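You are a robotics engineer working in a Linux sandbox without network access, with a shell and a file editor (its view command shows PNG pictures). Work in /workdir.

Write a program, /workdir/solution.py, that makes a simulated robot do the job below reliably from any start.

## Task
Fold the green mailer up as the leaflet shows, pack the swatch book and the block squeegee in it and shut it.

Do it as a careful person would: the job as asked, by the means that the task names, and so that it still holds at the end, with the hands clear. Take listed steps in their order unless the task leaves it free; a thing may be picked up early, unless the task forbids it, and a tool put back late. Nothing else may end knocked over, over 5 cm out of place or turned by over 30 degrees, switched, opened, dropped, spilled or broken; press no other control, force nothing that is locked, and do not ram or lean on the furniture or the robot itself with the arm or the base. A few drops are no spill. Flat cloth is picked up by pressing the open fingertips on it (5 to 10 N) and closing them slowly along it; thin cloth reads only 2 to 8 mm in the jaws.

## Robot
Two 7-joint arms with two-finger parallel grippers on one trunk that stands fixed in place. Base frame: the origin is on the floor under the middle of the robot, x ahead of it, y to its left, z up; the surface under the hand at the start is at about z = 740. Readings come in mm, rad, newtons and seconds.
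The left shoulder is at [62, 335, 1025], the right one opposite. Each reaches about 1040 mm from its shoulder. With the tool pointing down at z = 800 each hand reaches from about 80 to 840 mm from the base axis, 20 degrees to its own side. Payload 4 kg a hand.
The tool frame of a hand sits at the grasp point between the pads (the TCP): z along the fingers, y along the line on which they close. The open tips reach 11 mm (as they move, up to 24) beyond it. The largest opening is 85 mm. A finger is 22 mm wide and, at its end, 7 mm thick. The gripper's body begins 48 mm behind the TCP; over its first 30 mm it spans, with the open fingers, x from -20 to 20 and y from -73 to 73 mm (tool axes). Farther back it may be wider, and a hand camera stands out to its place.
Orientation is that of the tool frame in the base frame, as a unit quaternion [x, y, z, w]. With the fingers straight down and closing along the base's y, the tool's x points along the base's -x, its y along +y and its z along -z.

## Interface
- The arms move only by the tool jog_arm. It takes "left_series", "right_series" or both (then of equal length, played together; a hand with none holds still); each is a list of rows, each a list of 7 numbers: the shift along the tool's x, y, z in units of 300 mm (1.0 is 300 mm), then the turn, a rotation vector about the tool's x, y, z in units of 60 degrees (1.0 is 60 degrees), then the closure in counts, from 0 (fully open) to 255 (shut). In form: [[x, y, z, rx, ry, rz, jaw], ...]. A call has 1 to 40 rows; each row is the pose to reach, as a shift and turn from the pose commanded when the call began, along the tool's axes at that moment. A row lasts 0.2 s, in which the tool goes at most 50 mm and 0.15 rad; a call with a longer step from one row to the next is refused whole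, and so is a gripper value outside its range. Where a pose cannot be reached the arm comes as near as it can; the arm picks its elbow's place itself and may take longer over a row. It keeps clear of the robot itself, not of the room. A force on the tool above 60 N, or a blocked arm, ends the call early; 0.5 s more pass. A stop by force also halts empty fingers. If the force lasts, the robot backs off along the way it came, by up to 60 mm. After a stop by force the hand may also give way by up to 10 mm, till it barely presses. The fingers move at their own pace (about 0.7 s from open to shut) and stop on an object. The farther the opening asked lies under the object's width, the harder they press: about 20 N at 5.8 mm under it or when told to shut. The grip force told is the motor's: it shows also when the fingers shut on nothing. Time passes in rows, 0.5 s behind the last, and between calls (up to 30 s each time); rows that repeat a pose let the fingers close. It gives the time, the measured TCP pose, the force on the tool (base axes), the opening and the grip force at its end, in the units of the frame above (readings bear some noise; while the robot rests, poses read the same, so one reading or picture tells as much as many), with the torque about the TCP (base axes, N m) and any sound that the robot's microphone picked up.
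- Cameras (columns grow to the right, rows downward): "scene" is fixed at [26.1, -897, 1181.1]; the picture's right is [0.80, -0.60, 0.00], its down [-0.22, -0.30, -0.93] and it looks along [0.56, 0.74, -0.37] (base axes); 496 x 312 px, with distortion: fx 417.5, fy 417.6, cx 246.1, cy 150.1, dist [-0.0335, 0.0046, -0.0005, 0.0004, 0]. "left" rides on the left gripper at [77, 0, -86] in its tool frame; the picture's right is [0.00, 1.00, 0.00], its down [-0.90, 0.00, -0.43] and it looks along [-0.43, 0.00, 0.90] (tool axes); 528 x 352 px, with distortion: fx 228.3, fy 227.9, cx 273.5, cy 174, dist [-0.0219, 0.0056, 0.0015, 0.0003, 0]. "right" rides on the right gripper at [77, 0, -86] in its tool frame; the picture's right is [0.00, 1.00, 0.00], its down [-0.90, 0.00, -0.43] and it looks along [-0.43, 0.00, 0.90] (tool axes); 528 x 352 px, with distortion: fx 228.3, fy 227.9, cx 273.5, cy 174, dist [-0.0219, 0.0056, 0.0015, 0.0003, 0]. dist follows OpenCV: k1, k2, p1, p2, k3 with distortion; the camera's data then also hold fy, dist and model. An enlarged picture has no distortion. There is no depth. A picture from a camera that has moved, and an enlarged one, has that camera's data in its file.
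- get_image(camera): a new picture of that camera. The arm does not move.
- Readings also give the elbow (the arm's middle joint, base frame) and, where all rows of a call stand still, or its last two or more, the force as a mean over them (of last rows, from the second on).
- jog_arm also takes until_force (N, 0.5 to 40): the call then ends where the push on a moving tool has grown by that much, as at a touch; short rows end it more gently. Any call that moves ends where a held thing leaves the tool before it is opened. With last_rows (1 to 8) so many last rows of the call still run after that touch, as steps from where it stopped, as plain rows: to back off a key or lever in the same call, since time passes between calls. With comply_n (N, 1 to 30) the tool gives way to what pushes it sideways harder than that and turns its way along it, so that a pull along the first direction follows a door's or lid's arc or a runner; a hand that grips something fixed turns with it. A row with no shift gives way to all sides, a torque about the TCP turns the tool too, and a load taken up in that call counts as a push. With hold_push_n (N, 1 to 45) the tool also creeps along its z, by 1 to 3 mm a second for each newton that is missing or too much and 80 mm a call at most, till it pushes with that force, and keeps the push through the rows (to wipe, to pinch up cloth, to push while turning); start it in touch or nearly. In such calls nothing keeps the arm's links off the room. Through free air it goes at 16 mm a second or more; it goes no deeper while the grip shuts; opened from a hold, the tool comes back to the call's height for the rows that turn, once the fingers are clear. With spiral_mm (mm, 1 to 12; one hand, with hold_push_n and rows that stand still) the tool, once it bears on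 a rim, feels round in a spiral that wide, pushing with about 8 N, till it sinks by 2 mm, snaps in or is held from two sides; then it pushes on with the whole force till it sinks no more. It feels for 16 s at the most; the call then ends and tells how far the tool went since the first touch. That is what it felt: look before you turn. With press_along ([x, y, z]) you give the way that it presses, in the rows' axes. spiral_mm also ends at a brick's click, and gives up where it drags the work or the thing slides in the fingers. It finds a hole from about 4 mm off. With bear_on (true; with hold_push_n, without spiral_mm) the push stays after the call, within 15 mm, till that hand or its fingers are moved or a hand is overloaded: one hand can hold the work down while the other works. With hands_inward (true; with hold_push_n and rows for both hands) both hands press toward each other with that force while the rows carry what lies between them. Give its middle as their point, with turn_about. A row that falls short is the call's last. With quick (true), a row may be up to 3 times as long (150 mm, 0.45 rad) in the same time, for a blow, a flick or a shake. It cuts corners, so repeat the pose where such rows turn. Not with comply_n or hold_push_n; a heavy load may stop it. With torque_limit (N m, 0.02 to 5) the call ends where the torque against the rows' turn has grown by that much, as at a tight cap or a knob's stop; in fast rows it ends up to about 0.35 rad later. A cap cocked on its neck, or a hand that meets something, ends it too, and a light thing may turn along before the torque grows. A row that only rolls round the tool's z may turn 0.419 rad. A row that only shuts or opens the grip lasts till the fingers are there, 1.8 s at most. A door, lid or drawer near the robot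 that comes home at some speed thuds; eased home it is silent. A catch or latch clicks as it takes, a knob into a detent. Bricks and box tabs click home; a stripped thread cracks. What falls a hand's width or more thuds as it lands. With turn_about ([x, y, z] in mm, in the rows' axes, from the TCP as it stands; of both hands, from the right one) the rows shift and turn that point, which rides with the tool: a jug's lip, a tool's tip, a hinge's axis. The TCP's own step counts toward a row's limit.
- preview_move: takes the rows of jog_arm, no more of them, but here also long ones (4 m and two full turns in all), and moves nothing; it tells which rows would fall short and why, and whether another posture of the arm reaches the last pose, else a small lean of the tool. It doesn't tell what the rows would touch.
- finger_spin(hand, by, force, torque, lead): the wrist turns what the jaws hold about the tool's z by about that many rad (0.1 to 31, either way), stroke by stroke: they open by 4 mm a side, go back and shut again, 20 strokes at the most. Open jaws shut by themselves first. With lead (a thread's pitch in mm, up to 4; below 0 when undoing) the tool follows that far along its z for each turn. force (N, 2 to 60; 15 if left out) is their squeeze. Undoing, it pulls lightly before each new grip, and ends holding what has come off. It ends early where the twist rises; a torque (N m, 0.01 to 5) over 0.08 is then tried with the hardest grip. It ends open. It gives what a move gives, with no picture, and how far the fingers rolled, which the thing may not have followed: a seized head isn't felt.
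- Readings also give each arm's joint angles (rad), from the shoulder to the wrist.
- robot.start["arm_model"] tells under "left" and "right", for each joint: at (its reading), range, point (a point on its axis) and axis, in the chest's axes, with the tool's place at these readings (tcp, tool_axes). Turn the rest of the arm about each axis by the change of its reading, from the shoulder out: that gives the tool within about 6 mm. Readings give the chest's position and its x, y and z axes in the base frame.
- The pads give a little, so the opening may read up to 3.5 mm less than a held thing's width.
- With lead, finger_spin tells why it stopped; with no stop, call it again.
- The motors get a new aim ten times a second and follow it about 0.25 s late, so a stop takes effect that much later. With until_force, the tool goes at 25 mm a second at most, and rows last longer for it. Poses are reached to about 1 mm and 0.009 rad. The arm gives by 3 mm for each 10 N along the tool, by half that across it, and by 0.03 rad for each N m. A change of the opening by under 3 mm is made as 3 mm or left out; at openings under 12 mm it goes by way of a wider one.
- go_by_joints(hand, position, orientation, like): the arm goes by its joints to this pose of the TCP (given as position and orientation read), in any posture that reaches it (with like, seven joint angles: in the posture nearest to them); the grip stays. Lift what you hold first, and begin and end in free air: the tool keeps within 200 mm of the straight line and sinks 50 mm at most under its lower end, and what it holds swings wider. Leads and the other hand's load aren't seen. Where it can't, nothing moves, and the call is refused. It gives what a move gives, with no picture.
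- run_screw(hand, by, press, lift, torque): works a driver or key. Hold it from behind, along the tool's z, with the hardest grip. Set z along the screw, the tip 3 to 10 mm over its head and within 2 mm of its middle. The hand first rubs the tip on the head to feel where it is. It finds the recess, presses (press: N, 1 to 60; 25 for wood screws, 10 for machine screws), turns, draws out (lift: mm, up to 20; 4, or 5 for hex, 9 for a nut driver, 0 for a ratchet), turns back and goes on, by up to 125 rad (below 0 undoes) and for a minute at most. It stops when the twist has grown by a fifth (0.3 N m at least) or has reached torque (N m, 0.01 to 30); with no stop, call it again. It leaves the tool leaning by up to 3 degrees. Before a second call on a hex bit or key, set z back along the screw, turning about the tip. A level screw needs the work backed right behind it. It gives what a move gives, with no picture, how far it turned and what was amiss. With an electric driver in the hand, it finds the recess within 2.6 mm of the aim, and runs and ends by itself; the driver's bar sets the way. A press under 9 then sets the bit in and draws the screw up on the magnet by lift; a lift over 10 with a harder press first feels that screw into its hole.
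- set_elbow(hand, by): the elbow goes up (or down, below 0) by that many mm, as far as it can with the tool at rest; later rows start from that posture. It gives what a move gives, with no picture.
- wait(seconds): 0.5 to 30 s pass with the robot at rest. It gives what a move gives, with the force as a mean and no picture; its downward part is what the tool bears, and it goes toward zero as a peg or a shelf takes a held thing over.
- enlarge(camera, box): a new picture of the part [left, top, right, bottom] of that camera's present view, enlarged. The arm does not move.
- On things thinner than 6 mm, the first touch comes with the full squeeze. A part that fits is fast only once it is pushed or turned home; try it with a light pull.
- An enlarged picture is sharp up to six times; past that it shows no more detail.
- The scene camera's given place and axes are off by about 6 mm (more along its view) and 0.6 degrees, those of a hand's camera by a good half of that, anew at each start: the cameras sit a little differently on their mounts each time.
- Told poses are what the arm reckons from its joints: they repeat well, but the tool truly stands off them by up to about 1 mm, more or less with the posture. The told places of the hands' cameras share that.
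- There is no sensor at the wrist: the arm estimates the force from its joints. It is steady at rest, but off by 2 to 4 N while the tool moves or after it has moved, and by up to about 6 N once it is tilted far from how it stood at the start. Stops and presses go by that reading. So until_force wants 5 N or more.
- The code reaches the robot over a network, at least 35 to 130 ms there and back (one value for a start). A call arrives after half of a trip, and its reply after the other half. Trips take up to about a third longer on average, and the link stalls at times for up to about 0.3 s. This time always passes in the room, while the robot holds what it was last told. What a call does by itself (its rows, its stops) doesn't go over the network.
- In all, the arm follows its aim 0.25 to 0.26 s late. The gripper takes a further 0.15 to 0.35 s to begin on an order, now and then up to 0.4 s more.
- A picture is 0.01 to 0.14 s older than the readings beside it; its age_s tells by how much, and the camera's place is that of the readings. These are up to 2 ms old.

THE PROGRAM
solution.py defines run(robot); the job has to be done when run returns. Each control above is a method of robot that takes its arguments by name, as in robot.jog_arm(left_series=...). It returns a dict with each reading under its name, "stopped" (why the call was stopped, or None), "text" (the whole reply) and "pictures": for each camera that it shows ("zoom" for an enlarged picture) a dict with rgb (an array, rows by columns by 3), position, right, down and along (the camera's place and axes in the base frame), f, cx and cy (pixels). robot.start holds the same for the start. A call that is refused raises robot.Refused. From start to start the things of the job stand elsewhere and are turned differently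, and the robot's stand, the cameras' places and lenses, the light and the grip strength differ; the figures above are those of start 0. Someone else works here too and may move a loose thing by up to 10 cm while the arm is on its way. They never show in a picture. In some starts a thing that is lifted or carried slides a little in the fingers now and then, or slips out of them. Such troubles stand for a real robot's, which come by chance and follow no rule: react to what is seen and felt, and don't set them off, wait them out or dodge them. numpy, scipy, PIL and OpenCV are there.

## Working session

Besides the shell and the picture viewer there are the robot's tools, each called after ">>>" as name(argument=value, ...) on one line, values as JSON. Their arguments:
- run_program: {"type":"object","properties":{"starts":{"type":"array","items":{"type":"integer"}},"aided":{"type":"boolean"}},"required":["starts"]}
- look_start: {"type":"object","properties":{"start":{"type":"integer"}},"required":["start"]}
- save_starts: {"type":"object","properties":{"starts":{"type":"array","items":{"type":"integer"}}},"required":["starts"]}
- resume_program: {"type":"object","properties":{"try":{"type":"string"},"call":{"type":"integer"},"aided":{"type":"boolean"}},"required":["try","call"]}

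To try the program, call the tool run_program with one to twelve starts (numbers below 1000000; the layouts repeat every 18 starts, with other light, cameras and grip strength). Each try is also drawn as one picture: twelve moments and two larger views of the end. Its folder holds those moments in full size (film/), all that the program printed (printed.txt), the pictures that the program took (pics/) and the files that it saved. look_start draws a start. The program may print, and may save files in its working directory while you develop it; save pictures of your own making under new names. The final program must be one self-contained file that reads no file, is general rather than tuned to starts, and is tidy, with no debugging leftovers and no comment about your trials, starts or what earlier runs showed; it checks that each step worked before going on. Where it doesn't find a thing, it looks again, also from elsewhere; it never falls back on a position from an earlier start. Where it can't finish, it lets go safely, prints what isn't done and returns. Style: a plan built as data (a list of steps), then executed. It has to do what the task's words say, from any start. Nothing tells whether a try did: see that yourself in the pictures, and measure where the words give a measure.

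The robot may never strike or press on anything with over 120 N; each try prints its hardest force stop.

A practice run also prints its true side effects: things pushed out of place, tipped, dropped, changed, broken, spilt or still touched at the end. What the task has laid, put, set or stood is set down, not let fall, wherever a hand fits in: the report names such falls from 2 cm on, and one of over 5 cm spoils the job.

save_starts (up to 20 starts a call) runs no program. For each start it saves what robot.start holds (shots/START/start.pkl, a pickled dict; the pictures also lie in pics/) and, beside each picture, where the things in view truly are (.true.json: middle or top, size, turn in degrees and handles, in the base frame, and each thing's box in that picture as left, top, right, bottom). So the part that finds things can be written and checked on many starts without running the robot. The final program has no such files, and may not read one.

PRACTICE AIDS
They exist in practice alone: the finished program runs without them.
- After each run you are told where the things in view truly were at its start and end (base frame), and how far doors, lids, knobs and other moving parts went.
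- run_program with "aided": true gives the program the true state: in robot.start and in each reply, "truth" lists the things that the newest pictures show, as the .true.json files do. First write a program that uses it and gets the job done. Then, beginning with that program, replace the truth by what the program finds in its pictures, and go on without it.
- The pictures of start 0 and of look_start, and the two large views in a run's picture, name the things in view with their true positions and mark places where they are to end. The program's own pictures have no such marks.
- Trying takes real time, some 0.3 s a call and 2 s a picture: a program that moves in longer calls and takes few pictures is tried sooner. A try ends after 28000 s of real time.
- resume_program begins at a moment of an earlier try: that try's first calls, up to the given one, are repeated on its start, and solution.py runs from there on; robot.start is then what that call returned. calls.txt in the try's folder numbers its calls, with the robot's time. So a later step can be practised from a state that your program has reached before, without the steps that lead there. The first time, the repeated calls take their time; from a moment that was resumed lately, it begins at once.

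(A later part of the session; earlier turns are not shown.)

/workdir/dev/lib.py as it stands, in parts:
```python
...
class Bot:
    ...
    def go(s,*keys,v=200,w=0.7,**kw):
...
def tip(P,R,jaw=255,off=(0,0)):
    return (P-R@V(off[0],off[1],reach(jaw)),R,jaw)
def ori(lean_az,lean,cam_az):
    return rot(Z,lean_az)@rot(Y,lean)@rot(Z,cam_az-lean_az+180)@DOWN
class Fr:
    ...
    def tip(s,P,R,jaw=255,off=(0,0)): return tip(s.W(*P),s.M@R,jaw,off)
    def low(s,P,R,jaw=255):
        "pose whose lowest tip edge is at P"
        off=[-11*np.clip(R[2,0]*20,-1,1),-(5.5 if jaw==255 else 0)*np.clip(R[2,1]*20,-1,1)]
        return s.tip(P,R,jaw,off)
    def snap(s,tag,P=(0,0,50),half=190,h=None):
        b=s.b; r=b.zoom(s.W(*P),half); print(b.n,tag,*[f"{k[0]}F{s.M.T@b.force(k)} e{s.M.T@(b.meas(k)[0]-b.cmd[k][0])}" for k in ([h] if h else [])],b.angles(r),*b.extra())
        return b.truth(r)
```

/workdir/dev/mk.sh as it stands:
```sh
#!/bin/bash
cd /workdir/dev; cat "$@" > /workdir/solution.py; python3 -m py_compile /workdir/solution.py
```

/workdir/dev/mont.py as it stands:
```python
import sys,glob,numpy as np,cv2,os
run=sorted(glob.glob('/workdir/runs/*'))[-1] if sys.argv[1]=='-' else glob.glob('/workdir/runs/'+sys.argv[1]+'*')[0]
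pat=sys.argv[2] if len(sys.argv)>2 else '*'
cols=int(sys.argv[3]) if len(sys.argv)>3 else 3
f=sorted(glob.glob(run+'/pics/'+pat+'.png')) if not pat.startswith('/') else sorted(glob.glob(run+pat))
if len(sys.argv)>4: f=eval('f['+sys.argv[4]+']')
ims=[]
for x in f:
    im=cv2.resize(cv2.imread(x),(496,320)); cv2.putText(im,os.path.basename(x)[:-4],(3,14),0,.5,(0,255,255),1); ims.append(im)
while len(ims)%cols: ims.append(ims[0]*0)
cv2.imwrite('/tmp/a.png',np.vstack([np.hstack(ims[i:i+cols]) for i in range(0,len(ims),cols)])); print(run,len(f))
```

View /tmp/a.png

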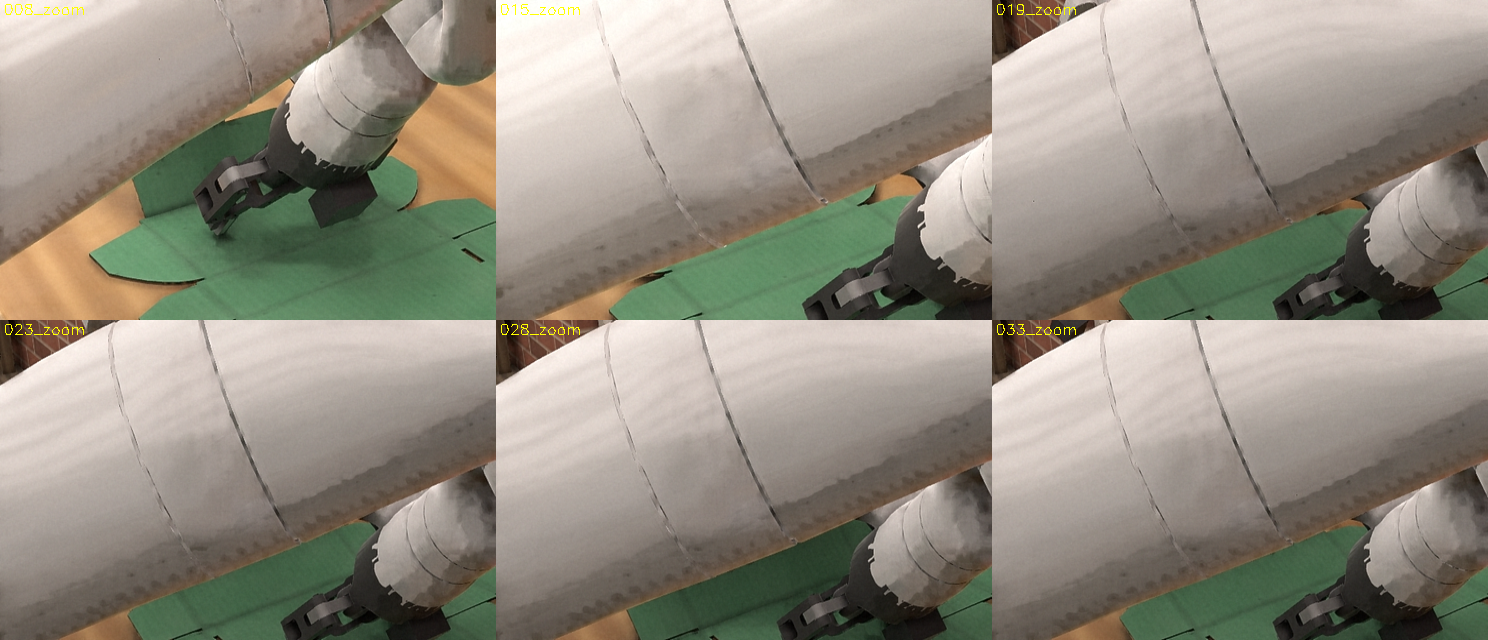

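```bash
cd /workdir/dev
cat > e2.py <<'E'
def run(robot):
    b=Bot(robot); f=Fr(b,(489,-51),4.2)
    F,B='right','left'
    cs=lambda a:(np.cos(np.radians(a)),np.sin(np.radians(a)))
    def edge_lift(h,u,hinge,L,s,top):
        R=ori(0,0,180)
        def arc(a,r): c,n=cs(a); return f.tip((u,hinge+s*(r*c+5.5),r*n-(a==0)),R)
        b.go({h:arc(0,L-8)},{'n':1},v=40)
        b.go(*[{h:arc(a,L-8+a*.04)} for a in range(4,top+1,4)]); f.snap('lifted',h=h)
        b.go({h:arc(top,L+15)},{h:arc(top*.6,L+30)})
    RV=ori(0,0,180)
    # front wall
    HB=lambda v,z: f.low((25,v,z),ori(90,45,-90),0)
    b.go({F:f.tip((25,-130,120),RV),B:HB(28,120)})
    b.go({F:f.tip((25,-130,10),RV),B:HB(28,10)})
    b.go({F:f.tip((25,-130,-1),RV),B:HB(28,-11)},{'n':1})
    edge_lift(F,25,-56.5,60,-1,68)
    RW=ori(-90,40,180)
    def warc(a,r,s,R,u):
        c,n=cs(a); o=np.clip((a-115)/25,0,1)*2-1
        return f.tip((u,s*(56.5+r*c+2*n),1.5+r*n-2*c),R,255,(0,s*o*5.5))
    b.go({F:f.low((25,-135,25),RW)},{F:f.low((25,-120,5),RW)},{F:f.low((25,-105,8),RW)}); f.snap('under',h=F)
    b.go(*[{F:warc(a,48,-1,RW,25)} for a in range(35,151,8)],{'n':1}); f.snap('150',h=F)
    for a in (160,166,172):
        b.go({F:warc(a,48,-1,RW,25)},{'n':1}); f.snap(str(a),h=F)
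    b.go(*[{F:warc(a,48,-1,RW,25)} for a in range(160,60,-10)],{F:f.tip((25,-110,90),RW)}); f.snap('front done')
    # flap
    HF=lambda v,z: f.low((0,v,z),ori(-90,45,90),0)
    b.go({B:HB(28,100)}); b.go({B:f.tip((0,295,120),RV),F:HF(-60,130)})
    b.go({B:f.tip((0,295,10),RV),F:HF(170,90)},{F:HF(170,10)})
    b.go({B:f.tip((0,295,-1),RV),F:HF(170,-11)},{'n':1})
    edge_lift(B,0,227.2,54,1,68)
    HS=lambda z: f.tip((-190,0,z),ori(180,8,180),0)
    RW=ori(90,48,180)
    b.go({F:HF(170,110)},{F:HS(110),B:f.low((-40,310,25),RW)},{F:HS(10)},{F:HS(-8)})
    b.go({B:f.low((-40,290,3),RW)},{B:f.low((-40,268,5),RW)}); f.snap('under',h=B)
    for v,z in ((250,30),(220,65),(180,95),(135,110),(105,85),(80,62),(60,52)):
        b.go({B:f.low((-40,v,z),RW)},v=80); f.snap(f'{v},{z}',(0,60,90),230,h=B)
    b.go(*[{B:warc(a,50,1,RW,-40)} for a in range(95,131,7)],{'n':1}); f.snap('130',h=B)
    for a in (145,160,166,172):
        b.go({B:warc(a,50,1,RW,-40)},{'n':1},v=50); f.snap(str(a),h=B)
E
./mk.sh lib.py e2.py
```

```text
(no output)
```

>>> run_program(starts=[17], aided=true)

```text
start 17: the program ran to its end; ended at 60 s after 54 calls; force stops 0; side effects: mailer left inner is still touched; mailer back is still touched; mailer lid is still touched; picture: runs/012_start17/film.png
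truly, at the start (base frame, mm): green mailer middle [489.0, -51.0, 741.0], turned 4.0 degrees; swatch book middle [388.0, 311.0, 749.0], turned -108.0 degrees; green mailer inside top [488.0, -47.0, 743.0], turned 4.0 degrees; block squeegee middle [587.0, -277.0, 748.0], turned -56.0 degrees; green mailer front wall middle [495.0, -137.0, 741.0], turned to 0.0 degrees (shut 90.0, open 0.0); green mailer right front ear middle [609.0, -128.0, 741.0], turned to -0.0 degrees (shut 90.0, open 0.0); green mailer left front ear middle [380.0, -144.0, 741.0], turned to -0.0 degrees (shut 90.0, open 0.0); green mailer tuck flap middle [470.0, 203.0, 741.0], turned to -0.0 degrees (shut 90.0, open 0.0); green mailer lid middle [476.0, 121.0, 741.0], turned to -0.0 degrees (shut 90.0, open 0.0); green mailer left lid wing middle [372.0, 115.0, 741.0], turned to 0.0 degrees (shut 90.0, open 0.0); green mailer right outer wall middle [612.0, -42.0, 741.0], turned to -0.0 degrees (shut 90.0, open 0.0); green mailer left outer wall middle [365.0, -60.0, 741.0], turned to -0.0 degrees (shut 90.0, open 0.0); green mailer back wall middle [482.0, 36.0, 741.0], turned to -0.0 degrees (shut 90.0, open 0.0); green mailer left back ear middle [368.0, 27.0, 741.0], turned to 0.0 degrees (shut 90.0, open 0.0); green mailer right lid wing middle [580.0, 130.0, 741.0], turned to 0.0 degrees (shut 90.0, open 0.0); green mailer right wall top middle [646.0, -39.0, 741.0], turned to 0.0 degrees (shut 90.0, open 0.0)
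truly, at the end (base frame, mm): green mailer middle [489.0, -53.0, 741.0], turned 4.0 degrees; swatch book middle [390.0, 306.0, 749.0], turned -108.0 degrees; green mailer inside top [489.0, -49.0, 743.0], turned 4.0 degrees; block squeegee middle [587.0, -277.0, 748.0], turned -56.0 degrees; green mailer left inner wall middle [298.0, -65.0, 741.0], turned to 0.5 degrees (shut 90.0, open 0.0); green mailer left wall top middle [332.0, -63.0, 741.0], turned to -0.5 degrees (shut 90.0, open 0.0); green mailer lid middle [486.0, -2.0, 771.0], turned to 151.0 degrees (shut 90.0, open 0.0); green mailer left outer wall middle [365.0, -61.0, 741.0], turned to 0.0 degrees (shut 90.0, open 0.0); green mailer left lid wing middle [385.0, -11.0, 782.0], turned to -30.5 degrees (shut 90.0, open 0.0); green mailer back wall middle [484.0, 28.0, 760.0], turned to 37.1 degrees (shut 90.0, open 0.0); green mailer tuck flap middle [491.0, -83.0, 756.0], turned to 5.6 degrees (shut 90.0, open 0.0); green mailer left back ear middle [369.0, 19.0, 759.0], turned to 0.1 degrees (shut 90.0, open 0.0); green mailer front wall middle [493.0, -115.0, 771.0], turned to 79.3 degrees (shut 90.0, open 0.0); green mailer left front ear middle [384.0, -136.0, 768.0], turned to -34.4 degrees (shut 90.0, open 0.0); green mailer right lid wing middle [587.0, 2.0, 782.0], turned to -30.5 degrees (shut 90.0, open 0.0); green mailer right back ear middle [599.0, 34.0, 759.0], turned to 0.1 degrees (shut 90.0, open 0.0)
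truly, parts that move: green mailer front wall turns from 90 (shut) to 0 (open) degrees: 0 at the start, 0 to 160 on the way, 79.3 at the end; green mailer right front ear turns from 90 (shut) to 0 (open) degrees: -0 at the start, -74 to -0 on the way, -34.9 at the end; green mailer left front ear turns from 90 (shut) to 0 (open) degrees: -0 at the start, -74 to -0 on the way, -34.4 at the end; green mailer tuck flap turns from 90 (shut) to 0 (open) degrees: -0 at the start, -0 to 63.5 on the way, 5.6 at the end; green mailer lid turns from 90 (shut) to 0 (open) degrees: -0 at the start, -0 to 151 on the way, 151 at the end; green mailer left lid wing turns from 90 (shut) to 0 (open) degrees: 0 at the start, -30.5 to 0.2 on the way, -30.5 at the end; green mailer right outer wall turns from 90 (shut) to 0 (open) degrees: -0 at the start, -0 to -0 on the way, 0 at the end; green mailer left outer wall turns from 90 (shut) to 0 (open) degrees: -0 at the start, -0.1 to 0.1 on the way, 0 at the end
6 lifted rF[-3.9 -9.3  8.7] e[ 0.2 -5.9  2.7] fw=63  box [489.0, -51.0, 741.0] 4.0 tilt 0
9 under rF[-2.5 -2.  -1.9] e[ 0.  -0.5  0. ] fw=36  box [489.0, -51.0, 741.0] 4.0 tilt 0
11 150 rF[-5.2 -9.2  3.4] e[ 1.1 -3.   3.4] fw=140 lfe=-10 rfe=-10  box [489.0, -51.0, 741.0] 4.0 tilt 0
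13 160 rF[ -5.8 -11.4  12.1] e[ 1.3 -4.4  7.6] fw=147 lfe=-28 rfe=-28  box [489.0, -51.0, 741.0] 4.0 tilt 0
15 166 rF[ -5.5 -10.3  10.7] e[ 1.2 -2.9  7.4] fw=154 lfe=-54 rfe=-54  box [489.0, -51.0, 741.0] 4.0 tilt 0
17 172 rF[-5.6 -7.3 12.5] e[ 1.2 -1.9  7.5] fw=160 lfe=-74 rfe=-74  box [489.0, -51.0, 741.0] 4.0 tilt 0
19 front done fw=86 lfe=-35 rfe=-35  box [489.0, -51.0, 741.0] 4.0 tilt 0
26 lifted lF[-3.   8.9 11.1] e[0.1 6.1 2.6] fw=86 tf=64  box [489.0, -50.0, 742.0] 4.0 tilt 0
30 under lF[0.7 2.8 2.6] e[-0.   0.4 -1.1] bw=1 fw=86 lfe=-35 l=1 tf=29  box [489.0, -51.0, 742.0] 4.0 tilt 0
32 250,30 lF[1.2 3.3 2.3] e[-0.4  0.2 -0.5] bw=6 fw=86 lfe=-35 l=5 tf=34  box [489.0, -51.0, 742.0] 4.0 tilt 0
34 220,65 lF[1.1 6.8 3.4] e[0.7 1.9 0. ] bw=16 fw=85 lfe=-35 l=14 tf=38  box [489.0, -51.0, 742.0] 4.0 tilt 0
36 180,95 lF[1.6 5.8 5.5] e[0.7 1.3 0.9] bw=20 fw=85 lfe=-35 l=36 tf=29  box [489.0, -52.0, 741.0] 4.0 tilt 0
38 135,110 lF[2.2 1.8 2.9] e[0.4 0.3 0.2] bw=15 fw=85 lfe=-35 l=68 tf=29  box [489.0, -52.0, 742.0] 4.0 tilt 0
40 105,85 lF[1.  3.3 4.1] e[ 0.2  0.6 -0.4] bw=15 fw=85 lfe=-35 l=87 tf=29  box [489.0, -52.0, 742.0] 4.0 tilt 0
42 80,62 lF[0.9 3.6 3.8] e[-0.1  0.9 -0.6] bw=10 fw=85 lfe=-35 l=117 tf=29  box [489.0, -52.0, 741.0] 4.0 tilt 0
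44 60,52 lF[2.1 4.1 4.1] e[ 0.6  0.7 -0.3] bw=15 fw=85 lfe=-35 l=133 tf=29  box [489.0, -52.0, 742.0] 4.0 tilt 0
46 130 lF[ 0.9  7.8 14.3] e[0.8 1.7 4.4] bw=44 fw=80 lfe=-35 llw=-6 l=138 rlw=-6 tf=28  box [489.0, -52.0, 741.0] 4.0 tilt 0
48 145 lF[ 0.9 12.6 22. ] e[1.4 4.  8.6] bw=43 fw=80 lfe=-35 llw=-10 l=140 rlw=-10 tf=26  box [489.0, -52.0, 741.0] 4.0 tilt 0
50 160 lF[-1.5 21.  40.4] e[ 2.1  6.  16.3] bw=41 fw=80 lfe=-34 llw=-15 l=143 rlw=-15 tf=21  box [489.0, -53.0, 741.0] 4.0 tilt 0
52 166 lF[-2.8 22.2 45. ] e[ 2.2  6.4 18.8] bw=40 fw=79 lfe=-34 llw=-21 l=145 rlw=-21 tf=17  box [489.0, -53.0, 741.0] 4.0 tilt 0
54 172 lF[-0.7 17.2 39.8] e[ 2.9  4.6 17. ] bw=37 fw=79 lfe=-34 llw=-30 l=151 rlw=-30 tf=6  box [489.0, -53.0, 741.0] 4.0 tilt 0
```

```bash
cd /workdir/dev; python3 mont.py - '*zoom' 3 -13::2
```

```text
/workdir/runs/012_start17 7
```

View /tmp/a.png

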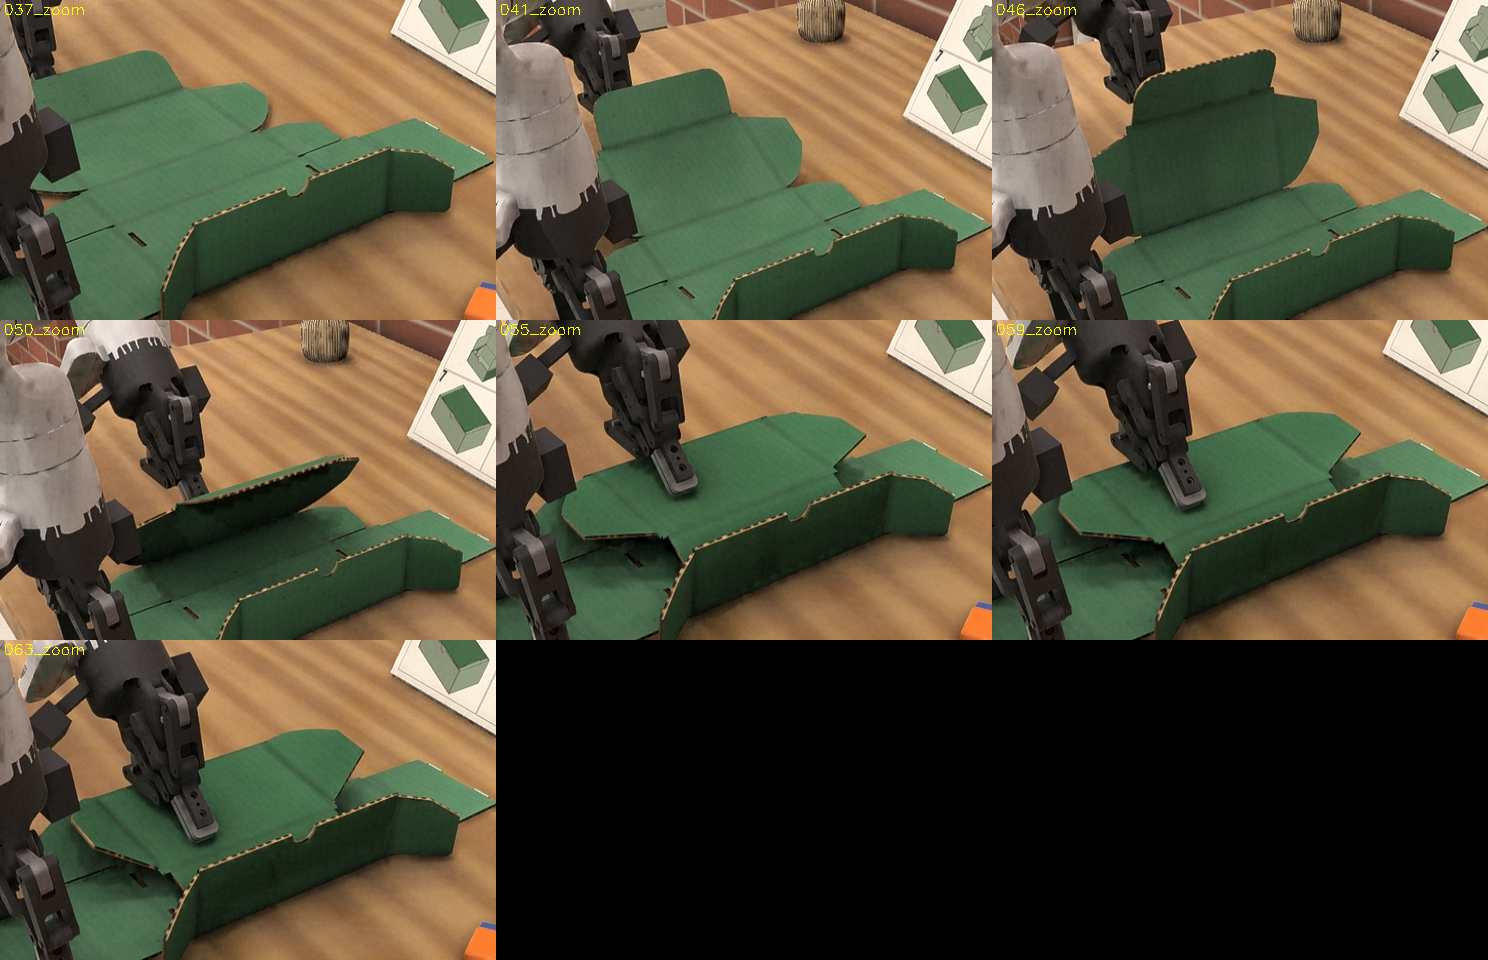

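```bash
cd /workdir; ls; ls dev runs; cat dev/lib.py; cat dev/e2.py
```

```text
__pycache__
dev
geo.py
pics
runs
shots
solution.py
start0
summ.py
dev:
e1.py
e2.py
e3.py
lib.py
mk.sh
model.py
mont.py
orth.py
t1.py

runs:
002_start2
003_start11
004_start11
005_start11
006_start11
007_start17
008_start17
009_start17
010_start17
011_start17
012_start17
import numpy as np, cv2, time, json, re
from scipy.spatial.transform import Rotation as Rot
np.set_printoptions(precision=1,suppress=True,linewidth=200)
def rot(axis,deg):
    a=np.array(axis,float); return Rot.from_rotvec(a/np.linalg.norm(a)*np.radians(deg)).as_matrix()
X,Y,Z=np.eye(3)
DOWN=np.diag([-1.,1,-1])
def V(*a): return np.array(a,float)
def reach(jaw):
    w=42.7*(1-jaw/255.)
    return 11+np.sqrt(57.5**2-(w-5.7)**2)-44
class Bot:
    def __init__(s,robot):
        s.r=robot; s.last=robot.start; s.cmd={}; s.n=0
        for h in ('left','right'):
            s.cmd[h]=[*s.meas(h), 255*(1-min(1,s.last[h+'_gripper_width']/85.))]
            if s.cmd[h][2]>245: s.cmd[h][2]=255
    def meas(s,h):
        return np.array(s.last[h+'_position'],float),Rot.from_quat(s.last[h+'_orientation']).as_matrix()
    def force(s,h): return np.array(s.last[h+'_wrist_force'])
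    def sync(s,h): s.cmd[h][:2]=s.meas(h)
    def rows(s,keys,v=200,w=0.7):
        cur={h:list(s.cmd[h]) for h in s.cmd}; out=[]
        for k in keys:
            n=1
            for h,g in k.items():
                if h=='n': n=max(n,g); continue
                if h=='v': continue
                n=max(n,np.linalg.norm(g[0]-cur[h][0])/(k.get('v',v)*.2),Rot.from_matrix(cur[h][1].T@g[1]).magnitude()/(w*.2))
            n=int(np.ceil(n-1e-6))
            for i in range(1,n+1):
                row={}
                for h in cur:
                    if h in k:
                        g=k[h]; t=i/n
                        row[h]=[cur[h][0]+(g[0]-cur[h][0])*t,cur[h][1]@Rot.from_rotvec(Rot.from_matrix(cur[h][1].T@g[1]).as_rotvec()*t).as_matrix(),g[2] if len(g)>2 and g[2] is not None else cur[h][2]]
                    else: row[h]=cur[h]
                out.append(row)
            cur=out[-1]
        return out
    def series(s,rows,hands):
        a={}
        for h in hands:
            p0,R0,_=s.cmd[h]
            a[h+'_series']=[[*map(float,R0.T@(r[h][0]-p0)/300),*map(float,Rot.from_matrix(R0.T@r[h][1]).as_rotvec()/np.radians(60)),float(r[h][2])] for r in rows]
        return a
    def go(s,*keys,v=200,w=0.7,**kw):
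        hands=[h for h in s.cmd if any(h in k for k in keys)]
        rows=s.rows(keys,v,w)
        while rows:
            n=min(40,len(rows))
            for i in range(n):
                if any(Rot.from_matrix(s.cmd[h][1].T@rows[i][h][1]).magnitude()>2.8 for h in hands): n=i;break
            part,rows=rows[:n],rows[n:]
            s.last=s.r.jog_arm(**s.series(part,hands),**kw); s.n+=1
            for h in hands: s.cmd[h]=list(part[-1][h])
            for h in hands:
                if h+' hand out of reach' in s.last['text']: print('  SHORT',s.extra()); s.sync(h)
            if s.last['stopped'] or 'hold_push_n' in kw:
                for h in hands: s.sync(h)
                if s.last['stopped']:
                    print('  stopped:',s.last['stopped'][:70])
                    if 'left the tool' in s.last['stopped']:
                        k=int(re.search(r'row (\d+)',s.last['stopped']).group(1))
                        rem=part[max(0,k-1):]+rows
                        rows=s.rows([{h:rem[0][h] for h in hands}],v,w)+rem[1:]
                        continue
                    break
        return s.last
    def extra(s):
        return [l for l in s.last['text'].split('\n') if not l.startswith(('left_','right_','chest','clock')) and 'joints allow' not in l]
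    def show(s,tag=''):
        o=f"[{s.n}] {tag} t={s.last['clock']}"
        for h in s.cmd:
            p,R=s.meas(h); o+=f" | {h[0]} p{p} e{p-s.cmd[h][0]} a{np.degrees(Rot.from_matrix(R.T@s.cmd[h][1]).magnitude()):.1f} F{s.force(h)} w{s.last[h+'_gripper_width']}"
        print(o,*s.extra())
    def truth(s,r=None):
        return {t['name'].replace('green mailer ',''):t for t in (r or s.last).get('truth',[])}
    def angles(s,r=None):
        T=s.truth(r); o=' '.join(''.join(w[0] for w in n.split())+f"={t['now']:.0f}" for n,t in sorted(T.items()) if 'now' in t and abs(t['now'])>.6)
        if 'green mailer' in T: o+=f"  box {T['green mailer']['centre']} {T['green mailer']['yaw']} tilt {T['green mailer']['tilt']}"
        return o
    def zoom(s,P,half=200,cam='scene'):
        c=s.r.start['pictures'].get(cam) if not hasattr(s,'scene') else s.scene
        if c is None: c=s.scene=s.r.get_image(camera='scene')['pictures']['scene']; s.n+=1
        d=P-c['position']; z=d@c['along']; u=c['cx']+c['f']*(d@c['right'])/z; v=c['cy']+c['f']*(d@c['down'])/z; k=half*c['f']/z
        r=s.r.enlarge(camera=cam,box=[int(max(0,u-k)),int(max(0,v-k*.63)),int(min(496,u+k)),int(min(312,v+k*.63))]); s.n+=1
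        return r

def frame(b):
    T=b.truth(b.r.start if 'green mailer' not in b.truth() else None)
    c=V(*T['green mailer']['centre']); c[2]=740; return c,rot(Z,T['green mailer']['yaw'])
def tip(P,R,jaw=255,off=(0,0)):
    return (P-R@V(off[0],off[1],reach(jaw)),R,jaw)
def ori(lean_az,lean,cam_az):
    return rot(Z,lean_az)@rot(Y,lean)@rot(Z,cam_az-lean_az+180)@DOWN
class Fr:
    def __init__(s,b,c,yaw): s.b=b; s.set(c,yaw)
    def set(s,c,yaw): s.c=V(c[0],c[1],740); s.M=rot(Z,yaw); s.yaw=yaw
    def W(s,u,v,z): return s.c+s.M@V(u,v,z)
    def tip(s,P,R,jaw=255,off=(0,0)): return tip(s.W(*P),s.M@R,jaw,off)
    def low(s,P,R,jaw=255):
        "pose whose lowest tip edge is at P"
        off=[-11*np.clip(R[2,0]*20,-1,1),-(5.5 if jaw==255 else 0)*np.clip(R[2,1]*20,-1,1)]
        return s.tip(P,R,jaw,off)
    def snap(s,tag,P=(0,0,50),half=190,h=None):
        b=s.b; r=b.zoom(s.W(*P),half); print(b.n,tag,*[f"{k[0]}F{s.M.T@b.force(k)} e{s.M.T@(b.meas(k)[0]-b.cmd[k][0])}" for k in ([h] if h else [])],b.angles(r),*b.extra())
        return b.truth(r)
def run(robot):
    b=Bot(robot); f=Fr(b,(489,-51),4.2)
    F,B='right','left'
    cs=lambda a:(np.cos(np.radians(a)),np.sin(np.radians(a)))
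    def edge_lift(h,u,hinge,L,s,top):
        R=ori(0,0,180)
        def arc(a,r): c,n=cs(a); return f.tip((u,hinge+s*(r*c+5.5),r*n-(a==0)),R)
        b.go({h:arc(0,L-8)},{'n':1},v=40)
        b.go(*[{h:arc(a,L-8+a*.04)} for a in range(4,top+1,4)]); f.snap('lifted',h=h)
        b.go({h:arc(top,L+15)},{h:arc(top*.6,L+30)})
    RV=ori(0,0,180)
    # front wall
    HB=lambda v,z: f.low((25,v,z),ori(90,45,-90),0)
    b.go({F:f.tip((25,-130,120),RV),B:HB(28,120)})
    b.go({F:f.tip((25,-130,10),RV),B:HB(28,10)})
    b.go({F:f.tip((25,-130,-1),RV),B:HB(28,-11)},{'n':1})
    edge_lift(F,25,-56.5,60,-1,68)
    RW=ori(-90,40,180)
    def warc(a,r,s,R,u):
        c,n=cs(a); o=np.clip((a-115)/25,0,1)*2-1
        return f.tip((u,s*(56.5+r*c+2*n),1.5+r*n-2*c),R,255,(0,s*o*5.5))
    b.go({F:f.low((25,-135,25),RW)},{F:f.low((25,-120,5),RW)},{F:f.low((25,-105,8),RW)}); f.snap('under',h=F)
    b.go(*[{F:warc(a,48,-1,RW,25)} for a in range(35,151,8)],{'n':1}); f.snap('150',h=F)
    for a in (160,166,172):
        b.go({F:warc(a,48,-1,RW,25)},{'n':1}); f.snap(str(a),h=F)
    b.go(*[{F:warc(a,48,-1,RW,25)} for a in range(160,60,-10)],{F:f.tip((25,-110,90),RW)}); f.snap('front done')
    # flap
    HF=lambda v,z: f.low((0,v,z),ori(-90,45,90),0)
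    b.go({B:HB(28,100)}); b.go({B:f.tip((0,295,120),RV),F:HF(-60,130)})
    b.go({B:f.tip((0,295,10),RV),F:HF(170,90)},{F:HF(170,10)})
    b.go({B:f.tip((0,295,-1),RV),F:HF(170,-11)},{'n':1})
    edge_lift(B,0,227.2,54,1,68)
    HS=lambda z: f.tip((-190,0,z),ori(180,8,180),0)
    RW=ori(90,48,180)
    b.go({F:HF(170,110)},{F:HS(110),B:f.low((-40,310,25),RW)},{F:HS(10)},{F:HS(-8)})
    b.go({B:f.low((-40,290,3),RW)},{B:f.low((-40,268,5),RW)}); f.snap('under',h=B)
    for v,z in ((250,30),(220,65),(180,95),(135,110),(105,85),(80,62),(60,52)):
        b.go({B:f.low((-40,v,z),RW)},v=80); f.snap(f'{v},{z}',(0,60,90),230,h=B)
    b.go(*[{B:warc(a,50,1,RW,-40)} for a in range(95,131,7)],{'n':1}); f.snap('130',h=B)
    for a in (145,160,166,172):
        b.go({B:warc(a,50,1,RW,-40)},{'n':1},v=50); f.snap(str(a),h=B)
```

```bash
cd /workdir; cat dev/model.py; cat dev/mont.py; cat dev/mk.sh; cat dev/orth.py; nproc; free -g
```

```text
import numpy as np, cv2, pickle
from scipy.spatial.transform import Rotation as Rot
from lib import rot,X,Y,Z,DOWN,V,reach
from scipy.spatial import cKDTree
AM=pickle.load(open('/workdir/shots/0/start.pkl','rb'))['arm_model']
CH=V(0,0,1025)
def fk(h,q):
    m=AM[h]; R=np.eye(3); t=np.zeros(3); pts=[]; axs=[]
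    for i in range(7):
        p=V(*m['point'][i]); a=V(*m['axis'][i]); pts.append(R@p+t+CH); axs.append(R@a)
        r=Rot.from_rotvec(a*(q[i]-m['at'][i])).as_matrix(); t=t+R@(p-r@p); R=R@r
    return R@V(*m['tcp'])+t+CH,R@np.array(m['tool_axes']).T,np.array(pts),np.array(axs)
def ik(h,p,R,q,it=40,free7=False):
    q=np.array(q); lim=np.array(AM[h]['range'])
    if free7: lim[6]=[-9,9]
    for k in range(it):
        P,Q,pts,ax=fk(h,q); e=np.r_[(p-P)/300,Rot.from_matrix(R@Q.T).as_rotvec()]
        J=np.vstack([np.cross(ax,P-pts).T/300,ax.T]); Ji=J.T@np.linalg.inv(J@J.T+1e-4*np.eye(6))
        g=np.cross(ax,pts[3]-pts)[:,2]*(np.arange(7)<3)/1500
        g+=np.clip(lim[:,0]+.25-q,0,9)*1.5-np.clip(q-lim[:,1]+.25,0,9)*1.5
        d=Ji@e+(np.eye(7)-Ji@J)@g*(k<it-4); d*=min(1,.3/np.abs(d).max()); q=np.clip(q+d,lim[:,0],lim[:,1])
    P,Q,pts,ax=fk(h,q)
    return q,np.linalg.norm(p-P)+300*Rot.from_matrix(R@Q.T).magnitude(),pts
def boxpts(lo,hi,s=2.5):
    g=[np.linspace(a,b,max(2,int((b-a)/s)+2)) for a,b in zip(lo,hi)]; G=np.stack(np.meshgrid(*g,indexing='ij'),-1); m=np.ones(G.shape[:3],bool); m[1:-1,1:-1,1:-1]=0; return G[m]
def link(a,b,r,hx,s=3):
    a,b=V(*a),V(*b); L=np.linalg.norm(b-a); d=(b-a)/L; n=V(-d[1],d[0])
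    B=boxpts((-hx,-r*.7,-r),(hx,L+r*.7,r),s); yz=a+B[:,1:2]*d+B[:,2:3]*n; return np.c_[B[:,0],yz]
def cyl(r,z0,z1,s=5):
    a=np.linspace(0,2*np.pi,int(2*np.pi*r/s)); z=np.linspace(z0,z1,int((z1-z0)/s)+2); A,Zz=np.meshgrid(a,z); return np.c_[r*np.cos(A.ravel()),r*np.sin(A.ravel()),Zz.ravel()]
_c={}
def grip(jaw):
    jaw=int(round(jaw/5)*5)
    if jaw in _c: return _c[jaw]
    w=42.7*(1-jaw/255); t=reach(jaw); an=np.arctan2(37,44)-np.arcsin((w-5.7)/57.5)
    cp=(30.6+31.5*np.cos(an)+4.1*np.sin(an),-83.5+31.5*np.sin(an)-4.1*np.cos(an))
    P={}
    f=np.vstack([boxpts((-11,w,t-37.5),(11,w+6,t),1.8),boxpts((-7.5,w+6,t-40),(7.5,w+12.5,t-7),2)])
    l=np.vstack([link((w+7.5,t-44),(w+25.5,t-51),6,13.5),link((13.2,-77.5),(w+7.5,t-44),6,19),link((30.6,-83.5),cp,6,13.5),link(cp,(w+25.5,t-51),6,13.5)])
    P['f+']=f;P['f-']=f*[1,-1,1];P['link']=np.vstack([l,l*[1,-1,1]])
    P['body']=np.vstack([boxpts((-15,-20,-85),(15,20,-48),4),boxpts((-30,-43,-100),(30,43,-80),4),cyl(37.5,-145,-90),boxpts((-59,-12,-125),(-34,12,-85),4)])
    c=boxpts((-12,-12,-12),(12,12,12),3)@rot(Y,-25.4).T+V(81,0,-102)
    P['cam']=np.vstack([c,boxpts((36,-5,-125),(70,5,-105),4),boxpts((30,-45,-177),(75,45,-145),5)])
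    P['wrist']=cyl(45,-350,-145,8)
    _c[jaw]=P; return P
def mir(p): return [(-a,b) for a,b in p][::-1]
EAR=[(89.9,59),(136,59),(140.5,63),(140.5,100),(117,113),(89.9,114.5)]
WING=[(82,119),(91,121),(100,126),(115,140),(131.5,165),(131.5,201),(82,218)]
PAN={'base':(None,None,None,[(-93.3,-56.5),(93.3,-56.5),(93.3,56.5),(-93.3,56.5)]),
 'fw':('base',(0,-56.5),-X,[(-89.9,-116.5),(89.9,-116.5),(89.9,-56.5),(-89.9,-56.5)]),
 'bw':('base',(0,56.5),X,[(-89.9,56.5),(89.9,56.5),(89.9,117.7),(-89.9,117.7)]),
 'l':('bw',(0,117.7),X,[(-82,117.7),(82,117.7),(82,227.2),(-82,227.2)]),
 'tf':('l',(0,227.2),X,[(-80,227.2),(80,227.2),(80,262),(74,275),(61,281),(-61,281),(-74,275),(-80,262)])}
for s,n in ((1,'r'),(-1,'l')):
    f=(lambda p:p) if s>0 else mir
    PAN[n+'fe']=('fw',(s*89.9,0),-s*Y,f([(a,-b) for a,b in EAR][::-1]))
    PAN[n+'be']=('bw',(s*89.9,0),-s*Y,f(EAR))
    PAN[n+'lw']=('l',(s*82,0),-s*Y,f(WING))
    PAN[n+'ow']=('base',(s*93.3,0),-s*Y,f([(93.3,-57),(154.3,-57),(154.3,57),(93.3,57)]))
    PAN[n+'wt']=(n+'ow',(s*154.3,0),-s*Y,f([(154.3,-54),(161.2,-54),(161.2,54),(154.3,54)]))
    PAN[n+'iw']=(n+'wt',(s*161.2,0),-s*Y,f([(161.2,-53),(218.5,-50),(218.5,50),(161.2,53)]))
def panels(a):
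    T={'base':(np.eye(3),V(0,0,1.5))}
    for n,(par,p,ax,poly) in PAN.items():
        if par is None: continue
        R,t=T[par]; r=rot(ax,a.get(n,0)); p=V(*p,0); T[n]=(R@r,t+R@(p-r@p))
    return T
def pdist(P,n,T):
    R,t=T[n]; q=(P-t)@R; poly=np.array(PAN[n][3]); e=np.roll(poly,-1,0)-poly; nr=np.c_[e[:,1],-e[:,0]]; nr/=np.linalg.norm(nr,axis=1)[:,None]
    d=(q[:,:2]@nr.T-(poly*nr).sum(1)).max(1); dz=np.abs(q[:,2])-1.5
    return np.hypot(np.maximum(d,0),np.maximum(dz,0))+np.minimum(np.maximum(d,dz),0)
def clear(pose,a,thr=6):
    p,R,j=pose; T=panels(a); o={}
    for k,G in grip(j).items():
        P=G@R.T+p
        if P[:,2].min()<thr: o[k+':table']=round(P[:,2].min(),1)
        for n in PAN:
            d=pdist(P,n,T).min()
            if d<thr: o[k+':'+n]=round(d,1)
    return {k:float(v) for k,v in o.items()}
def cloud(pose): return np.vstack(list(grip(pose[2]).values()))@pose[1].T+pose[0]
def hh(a,b): return cKDTree(cloud(a)[::3]).query(cloud(b)[::3])[0].min()
def draw(poses,a,az=-60,el=25,sc=1.1,size=(480,400),c=V(0,0,70)):
    R=(rot(Z,az+90)@rot(X,90-el)).T; T=panels(a); Ps=[];Cs=[]
    for n in PAN:
        poly=np.array(PAN[n][3]); g=np.stack(np.meshgrid(np.arange(poly[:,0].min(),poly[:,0].max(),1.),np.arange(poly[:,1].min(),poly[:,1].max(),1.)),-1).reshape(-1,2)
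        P=np.c_[g,g[:,0]*0]@T[n][0].T+T[n][1]; P=P[pdist(P,n,T)<=0]; Ps.append(P); s=.45+.55*abs(T[n][0][:,2]@V(.3,.5,.81)); Cs.append(np.tile(V(90,200,90)*s,(len(P),1)))
    for po in poses:
        for k,G in grip(po[2]).items():
            Ps.append(G@po[1].T+po[0]); Cs.append(np.tile({'f+':V(0,0,220),'f-':V(220,80,0),'cam':V(200,0,200),'link':V(60,60,60)}.get(k,V(130,130,130)),(len(G),1)))
    P=(np.vstack(Ps)-c)@R.T; C=np.vstack(Cs); o=np.argsort(P[:,2]); im=np.full((size[1],size[0],3),245,'uint8')
    u=(P[o,0]*sc+size[0]/2).astype(int); v=(size[1]/2-P[o,1]*sc).astype(int); m=(u>0)&(v>0)&(u<size[0]-2)&(v<size[1]-2)
    uu=(u[m][:,None]+[0,1,0,1]).ravel(); vv=(v[m][:,None]+[0,0,1,1]).ravel(); im[vv,uu]=np.repeat(C[o][m],4,0)
    return im
import sys,glob,numpy as np,cv2,os
run=sorted(glob.glob('/workdir/runs/*'))[-1] if sys.argv[1]=='-' else glob.glob('/workdir/runs/'+sys.argv[1]+'*')[0]
pat=sys.argv[2] if len(sys.argv)>2 else '*'
cols=int(sys.argv[3]) if len(sys.argv)>3 else 3
f=sorted(glob.glob(run+'/pics/'+pat+'.png')) if not pat.startswith('/') else sorted(glob.glob(run+pat))
if len(sys.argv)>4: f=eval('f['+sys.argv[4]+']')
ims=[]
for x in f:
    im=cv2.resize(cv2.imread(x),(496,320)); cv2.putText(im,os.path.basename(x)[:-4],(3,14),0,.5,(0,255,255),1); ims.append(im)
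while len(ims)%cols: ims.append(ims[0]*0)
cv2.imwrite('/tmp/a.png',np.vstack([np.hstack(ims[i:i+cols]) for i in range(0,len(ims),cols)])); print(run,len(f))
#!/bin/bash
cd /workdir/dev; cat "$@" > /workdir/solution.py; python3 -m py_compile /workdir/solution.py
import json,numpy as np,cv2,sys
def load(f):
    p={k:np.array(v) for k,v in json.load(open(f+'.json')).items()}; p['rgb']=cv2.imread(f+'.png'); return p
def proj(p,P):
    P=P-p['position']; zc=P@p['along'];x=P@p['right']/zc;y=P@p['down']/zc
    k1,k2,p1,p2,k3=p.get('dist',np.zeros(5));r2=x*x+y*y;f=1+k1*r2+k2*r2*r2
    u=(x*f+2*p1*x*y+p2*(r2+2*x*x))*p['f']+p['cx'];v=(y*f+p1*(r2+2*y*y)+2*p2*x*y)*p.get('fy',p['f'])+p['cy']
    return u,v
if __name__=='__main__':
    a=np.radians(-95.2);c=np.array([447,11.])
    res=1/3
    U,Vv=np.meshgrid(np.arange(-240,240,res),np.arange(300,-130,-res))
    P=np.stack([c[0]+U*np.cos(a)-Vv*np.sin(a),c[1]+U*np.sin(a)+Vv*np.cos(a),U*0+743],-1)
    out=np.zeros(U.shape+(3,),'uint8')
    for n in ['003','004','005','002']:
        p=load(f'/workdir/runs/003_start11/pics/{n}_zoom'); u,v=proj(p,P)
        m=(u>1)&(v>1)&(u<p['rgb'].shape[1]-2)&(v<p['rgb'].shape[0]-2)
        out[m]=cv2.remap(p['rgb'],u.astype('f'),v.astype('f'),cv2.INTER_CUBIC)[m]
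    for x in range(-220,240,20):
        for y in range(-120,300,20): cv2.circle(out,(int((x+240)*3),int((300-y)*3)),2 if x%100 or y%100 else 4,(0,255,255),-1)
    cv2.imwrite('/tmp/a.png',out)
2
               total        used        free      shared  buff/cache   available
Mem:               3           0           3           0           0           3
Swap:              0           0           0
```

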